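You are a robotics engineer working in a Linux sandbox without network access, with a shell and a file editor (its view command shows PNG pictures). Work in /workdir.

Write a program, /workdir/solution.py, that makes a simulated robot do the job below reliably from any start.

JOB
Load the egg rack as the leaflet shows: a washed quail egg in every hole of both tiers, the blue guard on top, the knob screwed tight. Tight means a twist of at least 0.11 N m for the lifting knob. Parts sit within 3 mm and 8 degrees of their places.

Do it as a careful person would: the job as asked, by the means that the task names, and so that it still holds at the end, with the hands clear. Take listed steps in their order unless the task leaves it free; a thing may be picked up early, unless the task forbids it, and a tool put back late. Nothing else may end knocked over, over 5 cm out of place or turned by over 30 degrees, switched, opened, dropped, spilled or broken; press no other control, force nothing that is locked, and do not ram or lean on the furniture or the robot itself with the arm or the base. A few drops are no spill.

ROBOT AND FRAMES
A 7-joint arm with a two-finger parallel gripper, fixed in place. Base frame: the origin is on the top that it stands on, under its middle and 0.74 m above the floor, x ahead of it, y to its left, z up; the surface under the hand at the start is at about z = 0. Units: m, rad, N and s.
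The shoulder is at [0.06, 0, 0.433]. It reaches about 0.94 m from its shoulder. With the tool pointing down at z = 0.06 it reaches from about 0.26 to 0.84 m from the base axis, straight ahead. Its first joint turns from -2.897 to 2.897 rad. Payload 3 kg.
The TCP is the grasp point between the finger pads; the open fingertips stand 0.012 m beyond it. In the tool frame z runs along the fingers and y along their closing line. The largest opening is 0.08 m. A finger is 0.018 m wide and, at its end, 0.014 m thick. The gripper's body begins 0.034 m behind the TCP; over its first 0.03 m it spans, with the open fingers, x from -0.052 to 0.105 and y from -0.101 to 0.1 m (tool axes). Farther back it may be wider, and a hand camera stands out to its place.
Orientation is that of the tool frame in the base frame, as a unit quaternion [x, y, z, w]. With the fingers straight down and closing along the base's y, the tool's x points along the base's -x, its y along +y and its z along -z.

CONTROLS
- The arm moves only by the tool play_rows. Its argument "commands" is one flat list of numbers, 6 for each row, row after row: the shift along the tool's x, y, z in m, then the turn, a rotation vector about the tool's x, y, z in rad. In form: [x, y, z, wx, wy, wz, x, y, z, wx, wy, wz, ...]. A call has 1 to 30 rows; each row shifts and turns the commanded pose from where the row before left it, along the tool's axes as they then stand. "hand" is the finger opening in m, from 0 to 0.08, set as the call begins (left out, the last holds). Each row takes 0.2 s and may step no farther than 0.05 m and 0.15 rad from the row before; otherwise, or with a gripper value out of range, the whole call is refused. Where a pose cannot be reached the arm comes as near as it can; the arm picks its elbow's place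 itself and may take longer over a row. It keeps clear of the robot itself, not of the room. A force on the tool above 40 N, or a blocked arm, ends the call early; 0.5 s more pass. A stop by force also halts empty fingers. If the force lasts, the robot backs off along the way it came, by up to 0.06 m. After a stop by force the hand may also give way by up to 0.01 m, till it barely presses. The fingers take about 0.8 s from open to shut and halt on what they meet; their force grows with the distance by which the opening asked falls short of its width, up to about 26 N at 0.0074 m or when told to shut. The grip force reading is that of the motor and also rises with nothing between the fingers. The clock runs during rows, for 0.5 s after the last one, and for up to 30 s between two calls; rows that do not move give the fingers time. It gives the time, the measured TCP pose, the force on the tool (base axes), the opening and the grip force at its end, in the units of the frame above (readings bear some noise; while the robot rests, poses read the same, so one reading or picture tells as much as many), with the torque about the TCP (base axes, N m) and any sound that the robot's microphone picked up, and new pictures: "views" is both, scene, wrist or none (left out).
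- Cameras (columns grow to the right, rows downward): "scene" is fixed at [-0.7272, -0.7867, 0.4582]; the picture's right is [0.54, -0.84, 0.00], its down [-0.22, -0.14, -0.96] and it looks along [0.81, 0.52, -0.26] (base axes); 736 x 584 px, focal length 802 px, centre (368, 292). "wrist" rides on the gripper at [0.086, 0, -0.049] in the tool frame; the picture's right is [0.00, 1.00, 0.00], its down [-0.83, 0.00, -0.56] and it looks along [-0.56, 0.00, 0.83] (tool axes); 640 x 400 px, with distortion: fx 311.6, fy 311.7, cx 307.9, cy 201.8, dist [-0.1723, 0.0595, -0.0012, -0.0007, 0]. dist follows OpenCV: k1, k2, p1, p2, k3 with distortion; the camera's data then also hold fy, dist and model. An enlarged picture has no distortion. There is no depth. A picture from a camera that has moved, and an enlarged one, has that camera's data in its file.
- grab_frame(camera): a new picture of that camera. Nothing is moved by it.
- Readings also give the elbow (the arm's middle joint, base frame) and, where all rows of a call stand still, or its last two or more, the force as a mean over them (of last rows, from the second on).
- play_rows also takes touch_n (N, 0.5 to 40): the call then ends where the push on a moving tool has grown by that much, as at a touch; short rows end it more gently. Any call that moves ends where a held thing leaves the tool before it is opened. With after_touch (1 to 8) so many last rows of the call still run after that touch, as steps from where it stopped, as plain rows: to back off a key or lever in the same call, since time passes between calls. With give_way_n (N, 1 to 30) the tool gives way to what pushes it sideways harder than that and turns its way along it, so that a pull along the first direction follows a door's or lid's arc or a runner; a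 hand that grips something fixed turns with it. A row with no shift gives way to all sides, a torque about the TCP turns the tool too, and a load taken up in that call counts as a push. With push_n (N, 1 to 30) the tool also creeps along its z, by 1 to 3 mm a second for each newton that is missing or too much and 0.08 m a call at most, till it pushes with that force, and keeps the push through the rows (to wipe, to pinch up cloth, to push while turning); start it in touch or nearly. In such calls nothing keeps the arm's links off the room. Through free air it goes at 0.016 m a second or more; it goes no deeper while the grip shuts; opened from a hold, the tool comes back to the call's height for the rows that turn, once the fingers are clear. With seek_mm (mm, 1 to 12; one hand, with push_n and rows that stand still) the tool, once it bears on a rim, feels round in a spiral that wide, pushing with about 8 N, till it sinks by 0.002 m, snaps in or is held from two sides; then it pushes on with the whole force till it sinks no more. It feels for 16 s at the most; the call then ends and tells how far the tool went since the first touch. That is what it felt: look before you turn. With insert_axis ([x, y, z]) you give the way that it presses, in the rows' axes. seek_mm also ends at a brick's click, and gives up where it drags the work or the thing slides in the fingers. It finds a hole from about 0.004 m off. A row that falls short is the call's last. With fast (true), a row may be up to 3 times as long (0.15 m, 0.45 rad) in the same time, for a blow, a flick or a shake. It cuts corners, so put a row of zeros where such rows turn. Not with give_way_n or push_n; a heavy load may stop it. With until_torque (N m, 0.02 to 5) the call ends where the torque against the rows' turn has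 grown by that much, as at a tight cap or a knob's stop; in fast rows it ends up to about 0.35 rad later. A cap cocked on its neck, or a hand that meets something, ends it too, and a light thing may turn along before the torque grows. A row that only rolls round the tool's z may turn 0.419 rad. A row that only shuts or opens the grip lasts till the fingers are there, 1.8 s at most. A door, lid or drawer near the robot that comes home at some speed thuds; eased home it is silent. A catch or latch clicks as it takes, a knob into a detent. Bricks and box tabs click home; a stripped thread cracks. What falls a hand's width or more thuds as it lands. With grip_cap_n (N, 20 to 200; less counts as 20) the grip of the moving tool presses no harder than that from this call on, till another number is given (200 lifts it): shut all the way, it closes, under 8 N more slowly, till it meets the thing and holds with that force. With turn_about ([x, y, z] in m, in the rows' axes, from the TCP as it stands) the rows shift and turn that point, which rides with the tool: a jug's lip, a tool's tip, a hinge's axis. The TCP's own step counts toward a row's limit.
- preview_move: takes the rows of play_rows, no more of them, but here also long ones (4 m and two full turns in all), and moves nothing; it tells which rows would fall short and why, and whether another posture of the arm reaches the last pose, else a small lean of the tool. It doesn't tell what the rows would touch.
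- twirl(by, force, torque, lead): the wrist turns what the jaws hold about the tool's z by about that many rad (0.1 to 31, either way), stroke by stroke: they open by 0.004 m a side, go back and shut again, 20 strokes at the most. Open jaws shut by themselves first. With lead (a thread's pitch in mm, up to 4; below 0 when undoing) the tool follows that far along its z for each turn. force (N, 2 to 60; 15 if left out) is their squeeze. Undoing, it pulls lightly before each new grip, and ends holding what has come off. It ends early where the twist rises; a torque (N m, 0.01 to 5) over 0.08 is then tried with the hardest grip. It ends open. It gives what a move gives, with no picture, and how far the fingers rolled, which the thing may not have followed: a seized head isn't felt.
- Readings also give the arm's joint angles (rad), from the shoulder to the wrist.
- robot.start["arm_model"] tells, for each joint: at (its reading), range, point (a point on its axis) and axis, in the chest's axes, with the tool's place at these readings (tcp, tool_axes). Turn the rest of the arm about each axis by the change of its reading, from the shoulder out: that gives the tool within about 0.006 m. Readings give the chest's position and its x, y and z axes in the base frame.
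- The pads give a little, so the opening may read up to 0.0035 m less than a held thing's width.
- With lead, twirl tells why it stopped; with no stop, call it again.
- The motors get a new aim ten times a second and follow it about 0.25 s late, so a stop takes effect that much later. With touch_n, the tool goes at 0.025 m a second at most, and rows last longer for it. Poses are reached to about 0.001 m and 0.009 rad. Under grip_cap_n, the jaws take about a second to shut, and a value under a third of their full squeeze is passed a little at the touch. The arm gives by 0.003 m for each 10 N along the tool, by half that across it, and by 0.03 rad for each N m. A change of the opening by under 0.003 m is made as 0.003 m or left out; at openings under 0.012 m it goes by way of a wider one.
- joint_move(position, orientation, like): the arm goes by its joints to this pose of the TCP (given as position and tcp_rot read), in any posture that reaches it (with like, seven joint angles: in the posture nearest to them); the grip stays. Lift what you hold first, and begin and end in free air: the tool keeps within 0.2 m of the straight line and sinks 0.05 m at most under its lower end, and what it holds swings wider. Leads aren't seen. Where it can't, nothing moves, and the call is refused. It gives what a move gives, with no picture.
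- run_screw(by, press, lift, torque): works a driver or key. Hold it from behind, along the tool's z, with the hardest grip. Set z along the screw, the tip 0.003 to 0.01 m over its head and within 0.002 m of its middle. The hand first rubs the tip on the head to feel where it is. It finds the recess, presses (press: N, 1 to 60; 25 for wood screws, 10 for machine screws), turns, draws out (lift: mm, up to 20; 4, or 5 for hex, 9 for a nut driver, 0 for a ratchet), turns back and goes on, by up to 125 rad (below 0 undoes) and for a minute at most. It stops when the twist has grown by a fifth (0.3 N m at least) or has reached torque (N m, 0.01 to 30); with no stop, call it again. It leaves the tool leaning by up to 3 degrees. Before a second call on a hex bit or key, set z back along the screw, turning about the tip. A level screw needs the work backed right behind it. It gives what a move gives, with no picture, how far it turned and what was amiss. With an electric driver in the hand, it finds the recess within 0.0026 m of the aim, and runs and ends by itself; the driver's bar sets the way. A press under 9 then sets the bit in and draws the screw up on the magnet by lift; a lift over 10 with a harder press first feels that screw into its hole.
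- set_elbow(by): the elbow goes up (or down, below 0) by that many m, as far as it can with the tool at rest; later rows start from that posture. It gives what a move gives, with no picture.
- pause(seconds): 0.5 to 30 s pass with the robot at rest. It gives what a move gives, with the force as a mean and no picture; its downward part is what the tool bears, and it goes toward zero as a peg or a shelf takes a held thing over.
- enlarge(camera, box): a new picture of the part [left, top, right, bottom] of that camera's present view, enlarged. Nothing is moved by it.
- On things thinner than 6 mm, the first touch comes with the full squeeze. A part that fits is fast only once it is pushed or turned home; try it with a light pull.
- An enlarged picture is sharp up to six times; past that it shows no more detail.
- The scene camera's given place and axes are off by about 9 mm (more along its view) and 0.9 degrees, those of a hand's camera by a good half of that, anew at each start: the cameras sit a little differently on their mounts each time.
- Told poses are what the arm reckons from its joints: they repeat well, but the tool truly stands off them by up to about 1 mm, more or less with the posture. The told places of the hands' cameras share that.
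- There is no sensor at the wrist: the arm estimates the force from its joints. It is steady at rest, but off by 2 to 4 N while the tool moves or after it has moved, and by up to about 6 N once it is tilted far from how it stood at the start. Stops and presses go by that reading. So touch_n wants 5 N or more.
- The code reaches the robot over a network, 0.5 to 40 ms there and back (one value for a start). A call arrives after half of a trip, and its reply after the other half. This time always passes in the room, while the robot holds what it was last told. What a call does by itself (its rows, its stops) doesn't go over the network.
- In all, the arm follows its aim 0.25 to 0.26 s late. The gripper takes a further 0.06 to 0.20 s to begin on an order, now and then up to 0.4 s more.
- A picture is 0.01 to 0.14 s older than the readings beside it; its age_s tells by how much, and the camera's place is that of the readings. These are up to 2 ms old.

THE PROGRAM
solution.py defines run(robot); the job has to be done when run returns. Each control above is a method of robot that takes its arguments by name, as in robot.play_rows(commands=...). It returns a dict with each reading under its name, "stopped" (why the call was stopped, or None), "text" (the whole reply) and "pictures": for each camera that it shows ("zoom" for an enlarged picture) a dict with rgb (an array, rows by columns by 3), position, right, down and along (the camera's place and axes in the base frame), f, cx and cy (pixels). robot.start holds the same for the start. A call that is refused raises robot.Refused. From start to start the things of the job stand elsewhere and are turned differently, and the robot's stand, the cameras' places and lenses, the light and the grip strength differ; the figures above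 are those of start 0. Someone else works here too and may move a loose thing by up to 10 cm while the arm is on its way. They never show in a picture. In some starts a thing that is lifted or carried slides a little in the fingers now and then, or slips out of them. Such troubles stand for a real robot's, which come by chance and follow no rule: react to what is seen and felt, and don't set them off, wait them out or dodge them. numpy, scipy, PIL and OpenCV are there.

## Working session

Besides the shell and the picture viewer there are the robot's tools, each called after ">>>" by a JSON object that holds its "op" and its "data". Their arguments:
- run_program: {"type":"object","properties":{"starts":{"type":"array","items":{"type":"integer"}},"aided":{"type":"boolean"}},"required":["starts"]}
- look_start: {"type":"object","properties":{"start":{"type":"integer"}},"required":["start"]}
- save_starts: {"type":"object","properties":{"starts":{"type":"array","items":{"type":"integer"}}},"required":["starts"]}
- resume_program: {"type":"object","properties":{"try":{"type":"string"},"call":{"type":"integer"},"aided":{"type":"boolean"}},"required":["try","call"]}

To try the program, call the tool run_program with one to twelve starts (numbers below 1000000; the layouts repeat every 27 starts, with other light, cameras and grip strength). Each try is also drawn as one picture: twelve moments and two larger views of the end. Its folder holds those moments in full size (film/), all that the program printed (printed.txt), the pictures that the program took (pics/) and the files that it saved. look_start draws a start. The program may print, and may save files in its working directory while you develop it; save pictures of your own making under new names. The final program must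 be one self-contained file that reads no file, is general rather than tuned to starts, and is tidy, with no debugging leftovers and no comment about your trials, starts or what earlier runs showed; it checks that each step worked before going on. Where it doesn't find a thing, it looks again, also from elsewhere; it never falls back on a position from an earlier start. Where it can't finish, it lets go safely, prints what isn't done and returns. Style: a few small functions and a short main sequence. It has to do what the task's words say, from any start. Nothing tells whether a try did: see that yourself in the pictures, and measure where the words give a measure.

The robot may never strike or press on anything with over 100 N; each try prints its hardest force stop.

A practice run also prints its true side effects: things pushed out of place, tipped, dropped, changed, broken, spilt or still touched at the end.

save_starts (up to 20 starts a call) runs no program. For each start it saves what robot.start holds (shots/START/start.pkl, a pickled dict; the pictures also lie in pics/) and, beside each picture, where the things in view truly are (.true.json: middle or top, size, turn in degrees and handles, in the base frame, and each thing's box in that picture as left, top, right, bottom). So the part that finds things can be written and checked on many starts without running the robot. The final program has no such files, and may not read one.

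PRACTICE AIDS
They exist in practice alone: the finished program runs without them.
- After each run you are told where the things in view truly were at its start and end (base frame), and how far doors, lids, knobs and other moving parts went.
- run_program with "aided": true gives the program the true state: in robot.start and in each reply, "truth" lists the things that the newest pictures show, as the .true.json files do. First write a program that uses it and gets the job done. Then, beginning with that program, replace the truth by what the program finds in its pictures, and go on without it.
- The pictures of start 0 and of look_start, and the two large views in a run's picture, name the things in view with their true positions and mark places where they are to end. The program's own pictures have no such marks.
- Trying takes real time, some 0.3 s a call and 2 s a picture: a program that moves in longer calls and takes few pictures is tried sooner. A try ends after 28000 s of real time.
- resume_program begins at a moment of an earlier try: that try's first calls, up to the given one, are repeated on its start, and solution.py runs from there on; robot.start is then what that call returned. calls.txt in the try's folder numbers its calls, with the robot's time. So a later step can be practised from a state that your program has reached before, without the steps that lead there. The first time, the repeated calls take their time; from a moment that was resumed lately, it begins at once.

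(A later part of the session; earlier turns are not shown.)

```bash
cd /workdir && cat src/f_job.py
```

```text
# ---------------------------------------------------------------- handling

KNOB_TWIST = 0.25           # N m; well over what counts as tight, as the reading is rough
THREAD_LENGTH = 0.0053      # the knob meets its thread this far above its seat,
THREAD_TURN = 38.1          # and is tight after about this much of a turn
STROKE = 2.0
EGG_TILTS = (2.8, 3.5, 4.5, 5.5)        # degrees allowed, round by round, with a margin for later shaking
ATTEMPTS = 10


def grasp_on(shape, turn, lean, offset=0.0):
    """The tool's pose for gripping a part, in the part's frame."""
    tool = attitude(turn, lean)
    pads = polar(offset, turn, shape.tips + 0.009 * (np.cos(lean) + abs(np.sin(lean))))
    return shifted(tool, pads - apply(tool, PAD))


def raised_for(part, grasp):
    """How far the hand has to stay above its grasp of a leaning part, lest a fingertip touch what that rests on."""
    tips = np.array(list(product(*finger_boxes(part.shape.opening)[0].T)))
    lowest = apply(part.pose @ grasp, np.vstack([tips, tips * [1, -1, 1]]))[:, 2].min()
    floor = part.middle()[2] - 0.0072 if part.shape is EGG else part.shape.underside(part.pose) + 0.0025
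    return max(0.0, floor - lowest)


def endwise(grip):
    """Whether the fingers are on the two ends of a part that lies on its side."""
    return abs(grip[1, 2]) > 0.7


def misfit(shape, grip, opening):
    """How far the fingers' opening is from what it would read with the part between them."""
    return abs(opening - shape.height - 0.001) - 0.002 if endwise(grip) else abs(opening - shape.width + 0.001)


def overturn(shape, grip):
    """By how much the hand falls short of holding a toppled part upright, when it leans as far as it may."""
    lean = np.pi if endwise(grip) else np.arctan2(grip[0, 2], -grip[2, 2])
    return np.clip(lean, -20 * DEG, 45 * DEG) - lean if shape.tilts else 0.0


def awkward(part):
    """Whether the part in the hand has to be taken anew before it can go on."""
    if part.shape is KNOB:
        return part.pose[2, 2] > -np.cos(7 * DEG) or abs(part.pose[0, 3]) > 0.003
    return abs(overturn(part.shape, part.pose)) > 10 * DEG


def backed(tool, distance):
    return tool @ frame((0, 0, -distance))


def picking_way(part, grasp):
    """In along the fingers, up, and out from under the arm's plate."""
    tool = shifted(part.pose @ grasp, raised_for(part, grasp) * UP)
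    away = np.r_[part.pose[:2, 3] - np.clip(part.pose[:2, 3], *STAND), 0]
    gap = np.linalg.norm(away) + 1e-9
    out = away / gap * max(0, part.shape.radius + 0.03 - gap)
    return [backed(tool, 0.08), backed(tool, 0.02), tool,
            shifted(tool, 0.04 * UP), shifted(tool, 0.04 * UP + out), shifted(tool, 0.08 * UP + out)]


def rate_picking(bench, part, grasps):
    costs, postures = bench.planner(part.shape.opening, part).rate([picking_way(part, grasp) for grasp in grasps])
    raised = np.array([raised_for(part, grasp) for grasp in grasps])
    return np.where(raised < 0.008, costs + 150 * raised, np.inf), postures


def placing_way(shape, place, grip):
    """Down from over the post, and back along the fingers."""
    seat = place @ inv(grip)
    above = shifted(seat, ((0.135 if shape is EGG else STUD_TOP + 0.025) - place[2, 3]) * UP)
    if shape is not EGG and tilt_of(seat) < 20 * DEG:       # the palm stops short of the stud
        seat[2, 3] = max(seat[2, 3], STUD_TOP - 0.029)
    return [above, (above + seat) / 2, seat, backed(seat, 0.015), backed(seat, 0.045)] + [above] * (shape is EGG)


def places_for(bench, shape, slot):
    """The poses in which a part may go into a slot of the rack."""
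    turns = bench.post_yaw + np.arange(6) * SIXTH if shape.period else YAWS
    return [frame(apply(bench.rack.pose, slot), turn * UP) for turn in turns]


def rate_placing(bench, shape, slot, grip, without=None):
    ways = [placing_way(shape, place, grip) for place in places_for(bench, shape, slot)]
    return bench.planner(shape.width + 0.006, without).rate(ways)


def choose_grasp(bench, parts, slot, leans):
    """The part, and the way to take it, that is clearest where it lies and, if that can be had, at the rack."""
    best, shape = (np.inf,), parts[0].shape
    turns = np.arange(12) * 30 * DEG if shape.period else YAWS[::2 if shape is EGG else 1]
    for lean, offset in product(np.array(leans) * DEG, [0] if shape is EGG else [0, 0.004, -0.004]):
        dislike = (2 * abs(lean - leans[0] * DEG) + 150 * abs(offset)) * (10 if shape is KNOB else 1)
        if dislike > best[0]:
            continue
        grasps = [grasp_on(shape, turn, lean, offset) for turn in turns]
        placing = [min(20, *rate_placing(bench, shape, slot, inv(grasp), parts[0])[0]) + dislike + extra
                   for grasp, extra in zip(grasps[:2 if shape.period else 1], (0, 0.3))]
        for part in (part for part in parts if min(placing) < best[0]):
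            costs, postures = rate_picking(bench, part, grasps)
            costs += np.resize(placing, len(turns))
            k = costs.argmin()
            if costs[k] < best[0]:
                best = (costs[k], part, grasps[k], postures[k])
                more = (min(placing), part.pose, 'yaw', turns[k] / DEG, 'lean', lean / DEG, postures[k], 'offset', offset * 1000) #DBG
    log('grasp', shape.name, *([best[0], *more] if len(best) > 1 else ['none'])) #DBG
    if len(best) == 1:
        raise Lost("there is no clear way to take the " + shape.name)
    return best[1:]


def choose_rescue(bench, part):
    """The way to take a toppled part from which the hand can turn it most nearly upright; failing that, its ends."""
    heading, grasps = np.arctan2(-part.pose[0, 1], part.pose[1, 1]), []
    for turn, lean in product(YAWS[::9 if tilt_of(part.pose) > 1 else 2], range(-20, 40, 5)):
        grasp = inv(part.pose) @ attitude(heading + turn, lean * DEG)
        waist = part.shape.height / 2 if endwise(inv(grasp)) else part.shape.height - 0.008
        grasps.append(shifted(grasp, waist * UP - apply(grasp, PAD)))
    costs, postures = rate_picking(bench, part, grasps)
    k = np.argmin(costs + [10 * abs(overturn(part.shape, inv(grasp))) for grasp in grasps])
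    log('rescue', part.shape.name, costs[k], part.pose @ grasps[k], overturn(part.shape, inv(grasps[k])) / DEG, postures[k]) #DBG
    if not np.isfinite(costs[k]):
        raise Lost("there is no clear way to take the toppled " + part.shape.name)
    return part, grasps[k], postures[k]


def pick(bench, parts, slot, leans):
    arm, shape = bench.arm, parts[0].shape
    toppled = shape.tilts and parts[0].pose[2, 2] < 0.5
    part, grasp, posture = choose_rescue(bench, parts[0]) if toppled else choose_grasp(bench, parts, slot, leans)
    bench.travel(posture)
    axis = part.pose[:3, 2]
    if bench.sight(part) > 0.02:
        raise Lost("the " + shape.name + " is not where it was")
    if axis @ part.pose[:3, 2] < np.cos(7 * DEG):
        raise Trouble("the " + shape.name + " lies another way than was thought")
    way = picking_way(part, grasp)
    log('  raised', raised_for(part, grasp) * 1000) if raised_for(part, grasp) else 0 #DBG
    if not arm.reaches(way):
        raise Trouble("the " + shape.name + " is out of reach")
    bench.check(arm.move(backed(way[2], 0.055), backed(way[2], 0.03), step=0.015, hand=shape.opening))
    if arm.move(way[2], step=0.005, touch_n=10) or np.linalg.norm((arm.pose - way[2])[:3, 3]) > 0.004:
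        arm.move(way[1], way[0], step=0.015)
        raise Lost("the fingers don't get round the " + shape.name)
    log('  at grasp', (arm.pose[:3, 3] - way[2][:3, 3]) * 1000, arm.force) #DBG
    grip = inv(arm.pose) @ part.pose
    grip[1, 3] -= apply(grip, shape.height / 2 * UP)[1]
    arm.grip(0.0, grip_cap_n=20 if shape is EGG else 200)
    log('  gripped', arm.opening * 1000, arm.force) #DBG
    if misfit(shape, grip, arm.opening) > 0.003:
        arm.grip(max(shape.opening, arm.opening + 0.006))
        arm.move(way[1], way[0], step=0.015)
        raise Lost("the fingers missed the " + shape.name)
    if part in bench.loose:
        bench.loose.remove(part)
        bench.taken_from = np.r_[part.middle()[:2], shape.underside(part.pose)]
    bench.held = Thing(shape, grip, part.skin)
    bench.check(arm.move(*way[3:], step=0.015))


def bring(bench, slot):
    """Carry the held part over its slot, and measure it and the rack there. Gives its place."""
    arm, shape = bench.arm, bench.held.shape
    costs, postures = rate_placing(bench, shape, slot, bench.held.pose)
    k = costs.argmin()
    log('place', costs[k], postures[k]) #DBG
    if not np.isfinite(costs[k]):
        set_down(bench)
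        raise Trouble("there is no clear way to put the " + shape.name + " on")
    if shape is TIER:
        above = arm.forward(postures[k][None])[0][0]
        bench.face(apply(bench.rack.pose, 0.12 * UP), (0.17, 0.2, 0.24), [shifted(above, -above[:3, 3])])
    else:
        bench.travel(postures[k])
    try:
        bench.check_rack()
    except Trouble:
        if not bench.mounted and room_for_rack(bench).any():
            set_down(bench)
            make_room(bench)
        raise
    if shape is TIER:
        bench.travel(postures[k])
    bench.measure_held()
    if awkward(bench.held):
        raise Trouble("the " + shape.name + " has slid in the fingers")
    return places_for(bench, shape, slot)[k]


def lower(bench, place):
    """Set the held part down in its place. Where it can be pressed home, it has to be felt to bear."""
    arm, shape = bench.arm, bench.held.shape
    above, _, seat, *_ = placing_way(shape, place, bench.held.pose)
    home = place @ inv(bench.held.pose)
    near = shifted(home, (0.008 if shape is EGG else STUD_TOP + 0.008 - place[2, 3]) * UP)
    bench.check(arm.move(above, step=0.01) or arm.move(near, step=0.015))
    press = 0.0005 if shape is EGG or seat[2, 3] > home[2, 3] + 0.001 else 0.0045
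    for _ in range(1 if shape is EGG else 2):
        arm.move(shifted(seat, -press * UP), step=0.004, touch_n=8)
        log('  lowered', shape.name, (arm.pose[:3, 3] - seat[:3, 3]) * 1000, arm.force) #DBG
        if shape is KNOB and arm.pose[2, 3] > seat[2, 3] + 0.003:
            arm.note(bench.robot.play_rows(commands=[0.0] * 30, push_n=8, seek_mm=2))
        if -0.003 < arm.pose[2, 3] - seat[2, 3] < (0.0015 if shape is EGG and bench.attempt < 2 else 0.003):
            return
    bench.picture() #DBG
    arm.move(shifted(arm.pose, (above[2, 3] - arm.pose[2, 3]) * UP), step=0.008)
    raise Trouble("the " + shape.name + " does not come to rest in its place")


def screwing_way(rack, turn):
    """Down to the knob, and round with it."""
    start = shifted(attitude(turn, 0), apply(rack.pose, (KNOB_SEAT + 0.027) * UP))
    return [backed(start, 0.07)] + [start @ frame(turn=angle * UP) for angle in np.linspace(0, STROKE, 6)]


def stroke(bench, start, angle, **until):
    """Turn the knob, pressing on it so that its thread takes and the rack stays. Tells whether it resisted."""
    arm, pressed = bench.arm, backed(start, -0.003)
    end = pressed @ frame(THREAD_LENGTH * angle / THREAD_TURN * UP, angle * UP)
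    arm.grip(0.0, grip_cap_n=20)
    if abs(arm.opening - KNOB.width) > 0.004:
        arm.grip(KNOB.opening)
        raise Lost("the fingers missed the knob")
    stopped = arm.move(pressed, end, aim=start, **until)
    bench.turned += wrapped(yaw_of(start) - yaw_of(arm.pose))
    log('  stroke', bench.turned, arm.force, (arm.pose - start)[:3, 3] * 1000, arm.joints) #DBG
    arm.grip(KNOB.opening)
    if stopped and "torque grew" in stopped:
        return True
    bench.check(stopped or arm.move(start, aim=end))
    return False


def strokes(bench, turn, angles, **until):
    """Go down to the knob, turn it by these angles, and see how far the rack went along. Tells whether it resisted."""
    arm, yaw = bench.arm, yaw_of(bench.rack.pose)
    above, start, *_ = screwing_way(bench.rack, turn)
    try:
        bench.check(arm.move(above, hand=KNOB.opening) or arm.move(start, step=0.005, touch_n=10))
        resisted = any(stroke(bench, start, angle, **until) for angle in angles)
    finally:
        arm.move(above, step=0.01)
    bench.check_rack()
    bench.turned -= wrapped(yaw - yaw_of(bench.rack.pose), SIXTH)
    log('  followed', wrapped(yaw - yaw_of(bench.rack.pose), SIXTH) / DEG, bench.turned) #DBG
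    return resisted


def screw(bench):
    """Turn the knob down its thread, till it is felt to be tight and seen to be down."""
    ways = [screwing_way(bench.rack, turn) for turn in YAWS]
    costs, postures = bench.planner(KNOB.opening).rate(ways, POSTURES + SWIVELLED)
    k = costs.argmin()
    log('screw', costs[k], postures[k], np.linalg.svd(joint_rates(*bench.arm.forward(postures[k][None])), compute_uv=False)[:, -1] * 100) #DBG
    if not np.isfinite(costs[k]):
        raise Trouble("there is no clear way to turn the knob")
    bench.travel(postures[k])
    bench.check_rack()
    for _ in range(8):
        left = THREAD_TURN - bench.turned
        if left > 0.2:
            count = int(left / STROKE) + 1
            strokes(bench, YAWS[k], [left / count] * min(count, 5))
        elif strokes(bench, YAWS[k], [0.5], until_torque=KNOB_TWIST):
            pose = bench.seek_on_post(KNOB, KNOB_SEAT)
            if pose is None or pose[2, 3] > KNOB_SEAT + 0.002:
                raise Trouble("the knob is not seen to be down")
            return
    raise Trouble("the knob does not get tight")


def let_go(bench, place):
    arm, part = bench.arm, bench.held
    way = placing_way(part.shape, place, inv(arm.pose) @ place)
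    arm.grip(part.shape.opening)
    bench.held = None
    bench.mount_part(Thing(part.shape, place, part.skin))
    bench.check(arm.move(way[3], step=0.005) or arm.move(*way[4:]))


def confirm(bench, part):
    """Check that a part sits in its place, and give its pose. One that doesn't is wanted again."""
    pose = bench.inspect(part)
    if pose is None:
        with suppress(Trouble):
            bench.measure_rack()
        pose = bench.inspect(part)
    if pose is None:
        bench.unmount(part)
        raise Lost("can't see the " + part.shape.name + " in its place")
    return pose


def take_out(bench, egg, pose, leans):
    """Lift an egg out of its hole again."""
    bench.unmount(egg)
    try:
        pick(bench, [Thing(EGG, pose, egg.skin)], egg.pose[:3, 3], (*leans, -10, -25))
    finally:
        if not bench.held:
            bench.mount_part(Thing(EGG, bench.rack.pose @ egg.pose, egg.skin))


def free_spots(bench, shape):
    """Spots of the tray with room for a part, the handiest first."""
    tray = bench.scenery[0]
    grid = apply(tray.pose, [(x, y, TRAY_TOP) for x, y in product(np.arange(-0.08, 0.09, 0.02), repeat=2)])
    room = ball_gaps(grid[:, None], shape.radius, np.vstack([thing.bulk() for thing in [tray, *bench.loose]]))
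    handy = np.minimum(room, 0.04) - 0.1 * abs(np.linalg.norm(grid[:, :2] - SHOULDER, axis=1) - 0.4)
    return [grid[k] for k in np.argsort(-handy) if room[k] > 0.005]


def set_down(bench):
    """Stand an egg back where it came from, and another held part on the tray, as nearly upright as may be."""
    arm, shape, grip = bench.arm, bench.held.shape, bench.held.pose
    spots = (free_spots(bench, shape)[:6] if shape is not EGG else []) or [bench.taken_from]
    tip = (attitude(0, 0) if endwise(grip) else inv(grip) @ frame(turn=(0, overturn(shape, grip), 0))) @ grip
    places = list(product(spots, YAWS[::2]))
    ways = [picking_way(Thing(shape, shape.resting(spot, frame(turn=yaw * UP) @ tip)), inv(grip))[::-1]
            for spot, yaw in places]
    costs, postures = bench.planner(shape.opening).rate(ways)
    k = costs.argmin()
    if not np.isfinite(costs[k]):
        raise Trouble("there is no clear way to set the " + shape.name + " down")
    bench.travel(postures[k])
    bench.check(arm.move(*ways[k][1:3], step=0.015))
    arm.move(shifted(ways[k][3], -0.001 * UP), step=0.004, touch_n=8)
    log('set down', ways[k][3] @ grip, (arm.pose - ways[k][3])[:3, 3] * 1000, arm.force) #DBG
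    arm.grip(shape.opening)
    bench.loose.append(Thing(shape, frame(places[k][0], places[k][1] * UP), bench.held.skin))
    bench.held = None
    bench.check(arm.move(*ways[k][4:], step=0.015))


def room_for_rack(bench):
    """A short shift that gives the rack room toward the arm and the leaflet, and keeps off the other things."""
    tray, board, leaflet, _ = bench.scenery
    others = [thing.bulk()[:, :3] for thing in [*bench.loose, leaflet]]
    others += [apply(thing.pose, thing.shape.outline(None)[:, 0]) for thing in (tray, board)]
    lengths = np.r_[0, 0.015:0.11:0.01][:, None]
    shifts = polar(lengths, YAWS)
    spots = bench.rack.pose[:3, 3] + shifts
    gaps = np.linalg.norm(spots[:, :, None, :2] - np.vstack(others)[:, :2], axis=3).min(2)
    reach = np.linalg.norm(spots[..., :2] - SHOULDER, axis=2)
    lack = np.maximum(0, 0.305 - reach) + np.maximum(0, apply(inv(leaflet.pose), spots)[..., 0] + 0.13)
    costs = 2 * lack + np.maximum(0, 0.325 - reach) + 0.2 * lengths + 1.2 * np.maximum(0, lengths - 0.035)
    costs[np.minimum.accumulate(gaps) < min(0.08, gaps[0, 0])] = np.inf
    return shifts.reshape(-1, 3)[costs.argmin()] * (lack[0, 0] > 0)


def make_room(bench):
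    """Move the rack a little, if it stands where the arm can't work over it."""
    bench.measure_rack()
    arm, rack, shift = bench.arm, bench.rack, room_for_rack(bench)
    if not shift.any():
        return
    goal = shifted(rack.pose, shift)
    grasps = [rack.pose @ grasp_on(rack.shape, turn * SIXTH, 45 * DEG) for turn in range(6)]
    ways = [[backed(grasp, 0.08), grasp, shifted(grasp, 0.005 * UP), shifted(grasp, 0.005 * UP + shift),
             shifted(grasp, shift), backed(shifted(grasp, shift), 0.05)] for grasp in grasps]
    costs, postures = bench.planner(0.035, without=rack).rate(ways)
    way = ways[costs.argmin()]
    log('room', rack.pose, shift * 1000, costs.min(), postures[costs.argmin()]) #DBG
    if not np.isfinite(costs.min()):
        raise Trouble("there is no clear way to take the rack")
    bench.travel(postures[costs.argmin()])
    if bench.sight(rack) > 0.003:
        raise Trouble("the rack is not where it was")
    stopped = arm.move(backed(way[1], 0.03), step=0.015, hand=0.035) or arm.move(way[1], step=0.005, touch_n=10)
    if not stopped:
        arm.grip(0.0, grip_cap_n=200)
        log('  gripped', arm.opening * 1000, arm.force) #DBG
        if abs(arm.opening - rack.shape.width) < 0.003 and not arm.move(*way[2:4], step=0.005):
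            arm.move(way[4], step=0.002)
            rack.pose = goal
        arm.grip(0.035)
    bench.check(arm.move(backed(arm.pose, 0.08), step=0.015))
    bench.measure_rack()
    if apart(rack.pose, goal) > 0.012:
        raise Trouble("the rack has not come along")


def fetch(bench, shape, slot, leans):
    """Have a part of this shape in the hand, in a grip that will do."""
    if bench.held and bench.attempt in (3, 6):
        set_down(bench)
    for _ in range(3):
        if not bench.held:
            if not bench.stocked:
                bench.take_stock()
            pick(bench, [part for part in bench.loose if part.shape is shape], slot, leans)
        if not awkward(bench.held):
            return
        set_down(bench)
    raise Trouble("can't get a good grip of the " + shape.name)


def check_post(bench, shape, slot, leans):
    """A missing part may have fallen onto the post: there it stays if it is home, or else is taken up again."""
    pose = bench.seek_on_post(shape, slot[2])
    if pose is None:
        return
    place = min(places_for(bench, shape, slot), key=lambda place: abs(place - pose).max())
    if np.linalg.norm((pose - place)[:3, 3]) < 0.002:
        bench.mount_part(Thing(shape, place))
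    else:
        pick(bench, [Thing(shape, pose)], slot, leans)


def put_on(bench, shape, slot, leans):
    """Bring a part to its slot of the rack. The hand leans by one of these angles (degrees), at best the first."""
    if bench.attempt and not (bench.stocked or bench.held or bench.in_slot(slot) or shape is EGG):
        check_post(bench, shape, slot, leans)
    if not bench.in_slot(slot):
        fetch(bench, shape, slot, leans)
        place = bring(bench, slot)
        lower(bench, place)
        let_go(bench, place)
    return confirm(bench, bench.in_slot(slot))


def stand_egg(bench, slot, leans, limit):
    """Have an egg in a hole, askew by no more than the limit (degrees); later attempts allow a little more."""
    if bench.in_slot(slot):
        bench.look_down(apply(bench.rack.pose, slot[2] * UP))
    pose = put_on(bench, EGG, slot, leans)
    if tilt_of(pose) > (limit + 0.5 * bench.attempt) * DEG:
        take_out(bench, bench.in_slot(slot), pose, leans)
        raise Trouble("the egg stood askew")


def recover(bench, trouble):
    """Note what a trouble means: a part may have left the fingers, or not be where it was."""
    arm = bench.arm
    arm.rest()
    bench.picture() #DBG
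    dropped = bench.held and misfit(bench.held.shape, bench.held.pose, arm.opening) > 0.006
    if dropped:
        bench.held = None
    if dropped or isinstance(trouble, Lost):
        bench.stocked = False
    if not bench.held and arm.opening < 0.03:
        arm.grip(0.035)


def persist(bench, step, *arguments):
    """Do a step, and try again where it doesn't work."""
    for bench.attempt in range(ATTEMPTS):
        try:
            return step(bench, *arguments)
        except (Trouble, bench.robot.Refused) as trouble:
            log('TROUBLE', str(trouble)) #DBG
            recover(bench, trouble)
            reason = str(trouble)
    raise Trouble(reason)


def fill_tier(bench, level, leans):
    """Stand an egg in each hole, the nearest first. Further rounds right any that has been shaken askew."""
    outward = np.arctan2(*(bench.rack.pose[:2, 3] - SHOULDER)[::-1])
    holes = round((outward - yaw_of(bench.rack.pose)) / SIXTH) + np.array([3, 4, 2, 5, 1, 0])
    for limit in EGG_TILTS:
        before = list(bench.mounted)
        for slot in polar(HOLE_CIRCLE, holes * SIXTH, level + EGG_IN_TIER):
            persist(bench, stand_egg, slot, leans, limit)
        if bench.mounted == before:
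            return


def stand_back(bench):
    """Put down what the hand still holds, and take the hand out of the way."""
    if bench.held:
        set_down(bench)
    if bench.rack:
        bench.overview(bench.rack.pose[:3, 3])


def run(robot):
    bench = Bench(robot)
    try:
        persist(bench, Bench.get_bearings)
        persist(bench, Bench.take_stock)
        persist(bench, make_room)
        persist(bench, put_on, TIER, LOWER_SEAT * UP, (45, 0))
        fill_tier(bench, LOWER_SEAT, (10, 20, 30, 45))
        persist(bench, put_on, SPACER, SPACER_SEAT * UP, (45, 15, 0))
        persist(bench, put_on, TIER, UPPER_SEAT * UP, (45, 0))
        fill_tier(bench, UPPER_SEAT, (0, 10, 20, 30, 45))
        persist(bench, put_on, GUARD, GUARD_SEAT * UP, (0,))
        persist(bench, put_on, KNOB, (KNOB_SEAT + THREAD_LENGTH) * UP, (0, 40))
        persist(bench, screw)
        print("The rack is loaded and its knob is tight.")
    except Trouble as trouble:
        missing = [f"put on {count} x {shape.name}" for shape, count in Counter(bench.wanted).items()]
        print(f"Not finished: {trouble}. Still to do:", ", ".join([*missing, "screw the knob tight."]))
    try:
        persist(bench, stand_back)
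    except Trouble as trouble:
        print(f"The hand is not clear: {trouble}.")
```

```bash
cd /workdir && cat src/e_cell.py
```

```text
# ---------------------------------------------------------------- knowing where things are

WORK_MIDDLE, WORK_SPAN = np.array([0.38, 0.05]), 0.62
RAYS_PAST_DISC = np.array([(0, -0.45, 1), (0.6, -0.4, 1), (-0.6, -0.4, 1)])     # in the camera's axes


def find(shape, views, middle, span, cell=0.002, count=1, besides=(), yaws=None, taken=()):
    taken = [*taken] + [(thing.pose[:2, 3], 0.07 if thing.shape.period else 0.02) for thing in besides]
    poses = search(shape, views, middle, span, cell, count, yaws, taken)
    if len(poses) < count:
        raise Lost("can't find the " + shape.name)
    return [Thing(shape, pose) for pose in poses]


class Bench:
    """The robot, with what it knows of the things round it."""

    def __init__(self, robot):
        self.robot, self.arm = robot, Arm(robot)
        picture = robot.start["pictures"]["wrist"]
        axes = Rotation.from_matrix(np.column_stack([picture[k] for k in ("right", "down", "along")]))
        self.mount = inv(self.arm.pose) @ frame(picture["position"], axes.as_rotvec())      # the camera on the tool
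        self.lens = View(picture, self.arm, self.mount)
        self.wanted = [GUARD, TIER, TIER, SPACER, KNOB] + [EGG] * 12
        self.scenery = []                       # the tray, the egg board, the leaflet and the wall
        self.loose, self.stocked = [], False
        self.rack, self.mounted = None, []      # the poses of mounted parts are in the rack's frame
        self.held = None                        # and that of a held part in the tool's
        self.taken_from, self.post_yaw = None, 0.0
        self.turned = 0.0                       # how far the knob has been screwed
        self.attempt = 0                        # later attempts at a step leave more of its way to chance

    def planner(self, opening=None, without=None):
        things = [thing for thing in [self.rack, *self.loose, *self.scenery] if thing and thing is not without]
        load = self.held and self.held.bulk()
        return Planner(self.arm, things, opening or self.arm.opening, load, 0.3 * min(self.attempt, 5))

    def aside(self, most):
        """An angle by which later attempts look from elsewhere."""
        return CHANCE.uniform(-most, most) * (self.attempt > 0)

    def travel(self, posture):
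        route = self.planner().route(posture)
        if not route:
            self.check(self.arm.rise())
            route = self.planner().route(posture)
        if not route:
            raise Trouble("there is no clear way for the arm")
        for joints in route:
            self.check(self.arm.swing(joints))

    def check(self, stopped):
        if stopped:
            raise Trouble("the arm was stopped: " + stopped)

    def picture(self, thing=None, margin=0.0, masked=True):
        """A view from where the hand is: the whole one, or enlarged round a thing."""
        self.arm.rest()
        if thing is None:
            picture = self.robot.grab_frame(camera="wrist")["pictures"]["wrist"]
        else:
            camera = self.arm.pose @ self.mount
            points = apply(thing.pose, thing.shape.outline(apply(inv(thing.pose), camera[:3, 3]))[:, 0])
            pixels = self.lens.pixels(points[:, None] + polar(margin, YAWS[::4]), camera).reshape(-1, 2)
            size = np.array(self.lens.free.shape[::-1])
            low, high = np.clip(pixels.min(0) - 6, 0, size - size // 6), np.clip(pixels.max(0) + 6, 0, size)
            box = np.r_[low, np.maximum(high, low + size // 6)].astype(int).tolist()
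            picture = self.robot.enlarge(camera="wrist", box=box)["pictures"]["zoom"]
        view = View(picture, self.arm, self.mount)
        if self.held and masked:
            bulk = self.held.bulk()
            view.hide(apply(self.arm.pose, bulk[:, None, :3] + (bulk[:, 3, None, None] + 0.002)
                            * np.vstack([np.eye(3), -np.eye(3)])).reshape(-1, 3))
        keep(view, picture, self) #DBG
        return view

    def face(self, point, distances, turns, ray=(0, 0, 1)):
        """Go where the camera has the point on a ray, with the tool turned in one of these ways."""
        rays = RAYS_PAST_DISC if self.held and self.held.shape.period else np.array([ray])
        spots = [apply(self.mount, distance * ray / np.linalg.norm(ray)) for distance in distances for ray in rays]
        tools = np.array([shifted(turn, point - apply(turn, spot)) for spot in spots for turn in turns])
        costs, postures = self.planner().rate(tools[:, None])
        costs += 0.1 * np.repeat(np.arange(len(spots)), len(turns))
        costs[tools[:, 2, 3] < (TRAVEL_HEIGHT if self.held else 0)] = np.inf
        if np.isfinite(costs.min()):
            self.travel(postures[costs.argmin()])
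        return np.isfinite(costs.min())

    def views_round(self, thing, height, stations, margin=0.012):
        """Enlarged views of a thing, each from about one station: bearing, lean (degrees) and distance."""
        point = apply(thing.pose, height * UP)
        outward = np.arctan2(*(point[:2] - SHOULDER)[::-1]) + self.aside(25) * DEG
        for bearing, lean, distance in stations:
            turns = [attitude(outward + (bearing + off) * DEG, (lean + more) * DEG)
                     for off in (-25, 0, 25) for more in (-8, 8)]
            if self.face(point, (distance, distance + 0.05, distance + 0.1), turns):
                yield self.picture(thing, margin)

    def fan(self):
        """Views of the whole top, from high above."""
        self.check(self.arm.move(shifted(self.arm.pose, (0.42 - self.arm.pose[2, 3]) * UP)))
        for azimuth in (np.array([80, 40, 0, -40, -80]) + self.aside(20)) * DEG * np.copysign(1, self.arm.pose[1, 3]):
            goal = shifted(attitude(azimuth, 15 * DEG), polar(0.33, azimuth, 0.5) + np.r_[SHOULDER, 0])
            self.travel(self.arm.inverse(goal[None], np.array([[azimuth, 0, 0, 2.2, 0, 1.2, 0]]), 20)[0][0])
            yield self.picture()

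    def overview(self, point):
        """A whole view from above a point."""
        outward = np.arctan2(*(point[:2] - SHOULDER)[::-1]) + self.aside(40) * DEG
        turns = [attitude(outward + off * DEG, lean * DEG) for off in (-25, 0, 25) for lean in (8, 20)]
        self.face(np.r_[point[:2], 0.02], (0.44, 0.52), turns, (0, -0.18, 1))
        return self.picture()

    def look_down(self, point):
        """Hold the camera right over a point."""
        outward = np.arctan2(*(point[:2] - SHOULDER)[::-1]) + self.aside(40) * DEG
        self.face(point, (0.24, 0.29), [attitude(outward + off * DEG, 34 * DEG) for off in (-30, 0, 30)])

    def get_bearings(self):
        """Find the rack, the tray and the leaflet, and calibrate the camera and the arm by views of one tier."""
        views = list(self.fan())
        guard, = find(GUARD, views, WORK_MIDDLE, WORK_SPAN, 0.003)
        tiers = find(TIER, views, guard.pose[:2, 3], 0.3, count=2, besides=[guard])
        self.rack, = find(rack_shape([]), views, guard.pose[:2, 3], 0.4, besides=[guard, *tiers], yaws=[0])
        between = (tiers[0].pose[:3, 3] + tiers[1].pose[:3, 3]) / 2
        tray, = find(TRAY, views, between, 0.16, 0.004, yaws=np.arange(0, np.pi, 2 * DEG))
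        if apply(inv(tray.pose), between)[0] > 0:
            tray.pose = tray.pose @ frame(turn=np.pi * UP)
        middle, span = self.rack.pose[:3, 3], 0.25 + 0.04 * self.attempt
        yaws = yaw_of(tray.pose) + np.arange(-24, 25, 2) * DEG
        leaflet, = find(LEAFLET, views, middle + 0.25 * tray.pose[:3, 0], span - 0.03, 0.005, yaws=yaws)
        board, = find(BOARD, views, middle + 0.8 * (middle - tray.pose[:3, 3]), span, 0.004, yaws=yaws)
        wall = Thing(WALL, upright(leaflet.pose[:2, 3], 0.0, yaw_of(board.pose)))
        self.scenery, self.loose = [tray, board, leaflet, wall], [guard, *tiers]
        self.refit_scenery(views)
        tiers.sort(key=lambda thing: abs(np.linalg.norm(thing.pose[:2, 3] - SHOULDER) - 0.45))
        tier = tiers[self.attempt % 2]
        close = list(self.views_round(tier, 0.003, ((-90, 40, 0.17), (-40, 0, 0.25), (0, 40, 0.28),
                                                    (40, 0, 0.18), (90, 40, 0.19), (170, 5, 0.19))))
        error, offsets = calibrate(self.arm, tier, close, views)
        self.mount, self.arm.offsets = self.mount @ error, self.arm.offsets + offsets
        for view in views:
            view.tool = self.arm.strays(view.joints[None], offsets)[0] @ view.tool
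            view.camera = view.tool @ self.mount
        self.refit_scenery(views)
        self.spot_rack(views)

    def spot_rack(self, views):
        rack, discs = self.rack, [thing for thing in self.loose if thing.shape.period]
        rack.pose = find(rack.shape, views, rack.pose[:3, 3], 0.14, besides=discs, yaws=[yaw_of(rack.pose)])[0].pose

    def refit_scenery(self, views):
        for thing in self.scenery[:3]:
            thing.pose = fit(thing.shape, thing.pose, views, windows=(0.02, 0.012, 0.008, 0.005))[0]
            log('scenery', thing.shape.name, thing.pose) #DBG
            mark(views, thing) #DBG

    def take_stock(self):
        """Find all the parts that are still to go on. What is missing from the tray is sought all round it."""
        tray, board, _, wall = (thing.pose for thing in self.scenery)
        views = [self.overview(pose[:3, 3]) for pose in (tray, self.rack.pose, board)]
        barred, found = [(apply(wall, (20, 0, 0))[:2], 20), (STAND.mean(0), 0.22)], []
        for shape, count in Counter(self.wanted).items():
            besides = [thing for thing in [self.rack, *found] if not (shape.tilts and thing.shape.period)]
            if shape is EGG:
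                found += find(shape, views, board[:3, 3], 0.2, count=count, besides=besides)
                continue
            try:
                found += find(shape, views, tray[:3, 3], 0.2, count=count, besides=besides, taken=barred)
            except Lost:
                views += self.fan()
                found += find(shape, views, tray[:3, 3], 0.45, count=count, besides=besides, taken=barred)
        for thing in (thing for thing in found if thing.shape is not EGG):
            thing.pose[2, 3] = self.ground(thing, found)
            thing.pose = fit(thing.shape, thing.pose, views, windows=(0.007, 0.005, 0.004, 0.003))[0]
        self.loose, self.stocked = found, True
        for thing in found: #DBG
            log('stock', thing.shape.name, thing.pose) #DBG
            mark(views, thing) #DBG

    def ground(self, part, others):
        """The height of what a part lies on: the top, the tray, or a disc."""
        on_tray = np.all(abs(apply(inv(self.scenery[0].pose), part.pose[:3, 3])[:2]) < TRAY_SIZE / 2)
        on_disc = any(disc.shape.period and 0 < apart(disc.pose, part.pose) < disc.shape.radius for disc in others)
        return TRAY_TOP * on_tray + DISC_TOP * on_disc

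    def measure_rack(self):
        """Find the rack, and measure its place and the turn of its hexagon from several sides."""
        rack = self.rack
        self.spot_rack([self.overview(rack.pose[:3, 3])])
        stations = [(bearing, 0, 0.17) for bearing in (-70, 0, 70, 125, -125, 180)]
        views = list(islice(self.views_round(rack, 0.1, stations), 3))
        if len(views) < 2:
            raise Trouble("can't get a view of the rack")
        pose = fit(rack.shape, find(rack.shape, views, rack.pose[:3, 3], 0.02, 0.001,
                                    yaws=[yaw_of(rack.pose)])[0].pose, views)[0]
        pose = scan(rack.shape, [pose @ frame(turn=yaw * UP) for yaw in np.arange(-30, 30) * DEG], views, 0.0001)
        rack.pose, match = fit(rack.shape, pose, views, windows=(0.0007, 0.0005, 0.0003, 0.0003))
        log('post', rack.pose, match) #DBG
        mark(views, rack) #DBG
        if match < FAIR_MATCH:
            raise Trouble("can't make out the rack's post")
        self.post_yaw = yaw_of(rack.pose)

    def check_rack(self):
        """Measure the rack from where the hand is. If it has moved far, it is sought anew."""
        if self.sight(self.rack) > 0.004:
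            self.measure_rack()
            raise Trouble("the rack is not where it was")

    def sight(self, thing):
        """Measure a thing that stands in front of the camera. Gives how far it is from where it was thought."""
        view, shape, was = self.picture(thing, 0.025), thing.shape, thing.middle()
        spot, guesses = np.r_[was[:2], shape.underside(thing.pose)], [thing.pose]
        for pose in search(shape, [view], was, 0.014, 0.001, 1, [yaw_of(thing.pose)] if thing is self.rack else None):
            spot[:2], turn = pose[:2, 3], wrapped(yaw_of(pose) - yaw_of(thing.pose), shape.period or 1e-9)
            guesses.append(nudged(thing.pose, np.r_[spot[:2] - was[:2], 0, turn * UP]))
        ways = LEVEL[:2] if thing is self.rack and not self.mounted else LEVEL
        pose, match = best_of(fit(shape, scan(shape, round_about(guess, 0.006), [view], 0.0005), [view], ways)
                              for guess in guesses)
        if shape.tilts:
            pose, match = best_of([(pose, match + 0.05), any_way_up(shape, spot, view)])
        elif shape in (TIER, GUARD) and match < 0.75:
            pose, match = best_of([(pose, match + 0.05), propped_up(shape, pose, view)])
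        elif thing is self.rack and self.mounted and match < 0.75:
            turned = scan(shape, [pose @ frame(turn=yaw * DEG * UP) for yaw in range(-30, 30, 2)], [view], 0.0007)
            pose, match = best_of([(pose, match + 0.02), fit(shape, turned, [view])])
        log('sight', shape.name, pose, 'match', match, 'moved', apart(pose, thing.pose) * 1000) #DBG
        mark([view], Thing(shape, pose)) #DBG
        if match < (0.6 if shape.tilts else FAIR_MATCH):
            return np.inf
        if thing.skin:
            followed, score = follow_speckles(thing.skin, view, pose)
            if score > SAME_SPECKLES and matches(EGG, [followed], view)[0] > match - 0.04:
                pose = followed
        elif shape is EGG:
            thing.skin = skin_of(view, pose)
        thing.pose = pose
        return np.linalg.norm(thing.middle() - was)

    def measure_held(self):
        """See how the part lies in the fingers: it may have slid along the pads, or swung round them."""
        shape, guess = self.held.shape, self.arm.pose @ self.held.pose
        view = self.picture(Thing(shape, guess), 0.014, masked=False)
        along, across = view.tool[:3, [0, 2]].T, view.tool[:3, 1]
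        ways = np.vstack([np.c_[0.003 * along, 0 * along], np.r_[0, 0, 0, 0.02 * across]])
        ways = ANY_WAY if shape.period else ways[:2] if shape is EGG else ways
        near = scan(shape, round_about(guess, 0.004, along), [view], 0.0003)
        far = scan(shape, [shifted(view.tool @ frame(PAD, (0, swing * DEG, 0)) @ frame(-PAD) @ self.held.pose,
                                   slide * UP + drift * np.cross(across, UP))
                           for swing in ([0] if shape is EGG else range(-18, 19, 3))
                           for slide in np.arange(-0.016, 0.004, 0.0015)
                           for drift in np.arange(-0.008, 0.009, 0.002)], [view], 0.0005)
        near, far = fit(shape, near, [view], ways, FINE[2:]), fit(shape, far, [view], ways)
        pose, match = near if near[1] > far[1] - 0.02 else far
        log('  fits', near[1], far[1]) #DBG
        change = inv(view.tool) @ pose @ inv(self.held.pose) #DBG
        log('held', shape.name, 'shift', (pose[:3, 3] - guess[:3, 3]) * 1000, 'turn', Rotation.from_matrix(change[:3, :3]).as_rotvec() / DEG, 'match', match, 'width', self.arm.opening * 1000) #DBG
        mark([view], Thing(shape, pose)) #DBG
        if match < FAIR_MATCH:
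            raise Trouble("can't make out the " + shape.name + " in the hand")
        self.held.pose = inv(view.tool) @ pose

    def seek_on_post(self, shape, low):
        """The pose of a part that is on the post, at this height or above it; None if there is none."""
        heights = np.arange(low - 0.001, STUD_TOP + 0.002, 0.0015)
        poses = [self.rack.pose @ frame(z * UP, yaw * UP) for z in heights
                 for yaw in np.arange(0, shape.period or 1e-6, 4 * DEG)]
        stations = [(bearing, 0, 0.2) for bearing in (-60, 60, 0, 125, -125, 180)]
        views = list(islice(self.views_round(self.rack, heights.mean(), stations, 0.03), 2))
        if len(views) == 2:
            pose, match = fit(shape, scan(shape, poses, views, 0.0007), views, ANY_WAY, (0.003, 0.003) + FINE)
            log('on post', shape.name, pose, match, 'off', apart(pose, self.rack.pose) * 1000) #DBG
            mark(views, Thing(shape, pose)) #DBG
            return pose if match > 0.6 and pose[2, 3] > low - 0.003 else None

    def in_slot(self, slot):
        return next((part for part in self.mounted if np.linalg.norm(part.pose[:3, 3] - slot) < 0.01), None)

    def mount_part(self, part):
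        self.wanted.remove(part.shape)
        if part.shape.period:
            self.rack.pose = upright(self.rack.pose[:2, 3], 0.0, self.post_yaw)
        self.mounted.append(Thing(part.shape, inv(self.rack.pose) @ part.pose, part.skin))
        self.rack.shape = rack_shape(self.mounted)

    def unmount(self, part):
        self.wanted.append(part.shape)
        self.mounted.remove(part)
        self.rack.shape = rack_shape(self.mounted)

    def inspect(self, part):
        """The pose in which the camera finds a mounted part, from here or from elsewhere; None if it doesn't."""
        thing, views = Thing(part.shape, self.rack.pose @ part.pose), []
        others = self.views_round(thing, 0.0, [(0, 22, 0.2), (-90, 15, 0.2), (90, 15, 0.2)])
        for view in chain([self.picture(thing, 0.01)], others):
            pose, match = fit(thing.shape, scan(thing.shape, round_about(thing.pose, 0.003), [view], 0.0005), [view])
            log('placed', part.shape.name, (pose - thing.pose)[:3, 3] * 1000, match) #DBG
            mark([view], Thing(part.shape, pose)) #DBG
            if match > FAIR_MATCH and apart(pose, thing.pose) < 0.005:
                if not part.skin:
                    return pose
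                pose, score = follow_speckles(part.skin, view, pose)
                if score > SAME_SPECKLES and angle_between(pose, thing.pose) < 12 * DEG:
                    return pose
                views.append(view)
        return rolled_egg(part.skin, views, thing.pose) if len(views) > 1 else None
```

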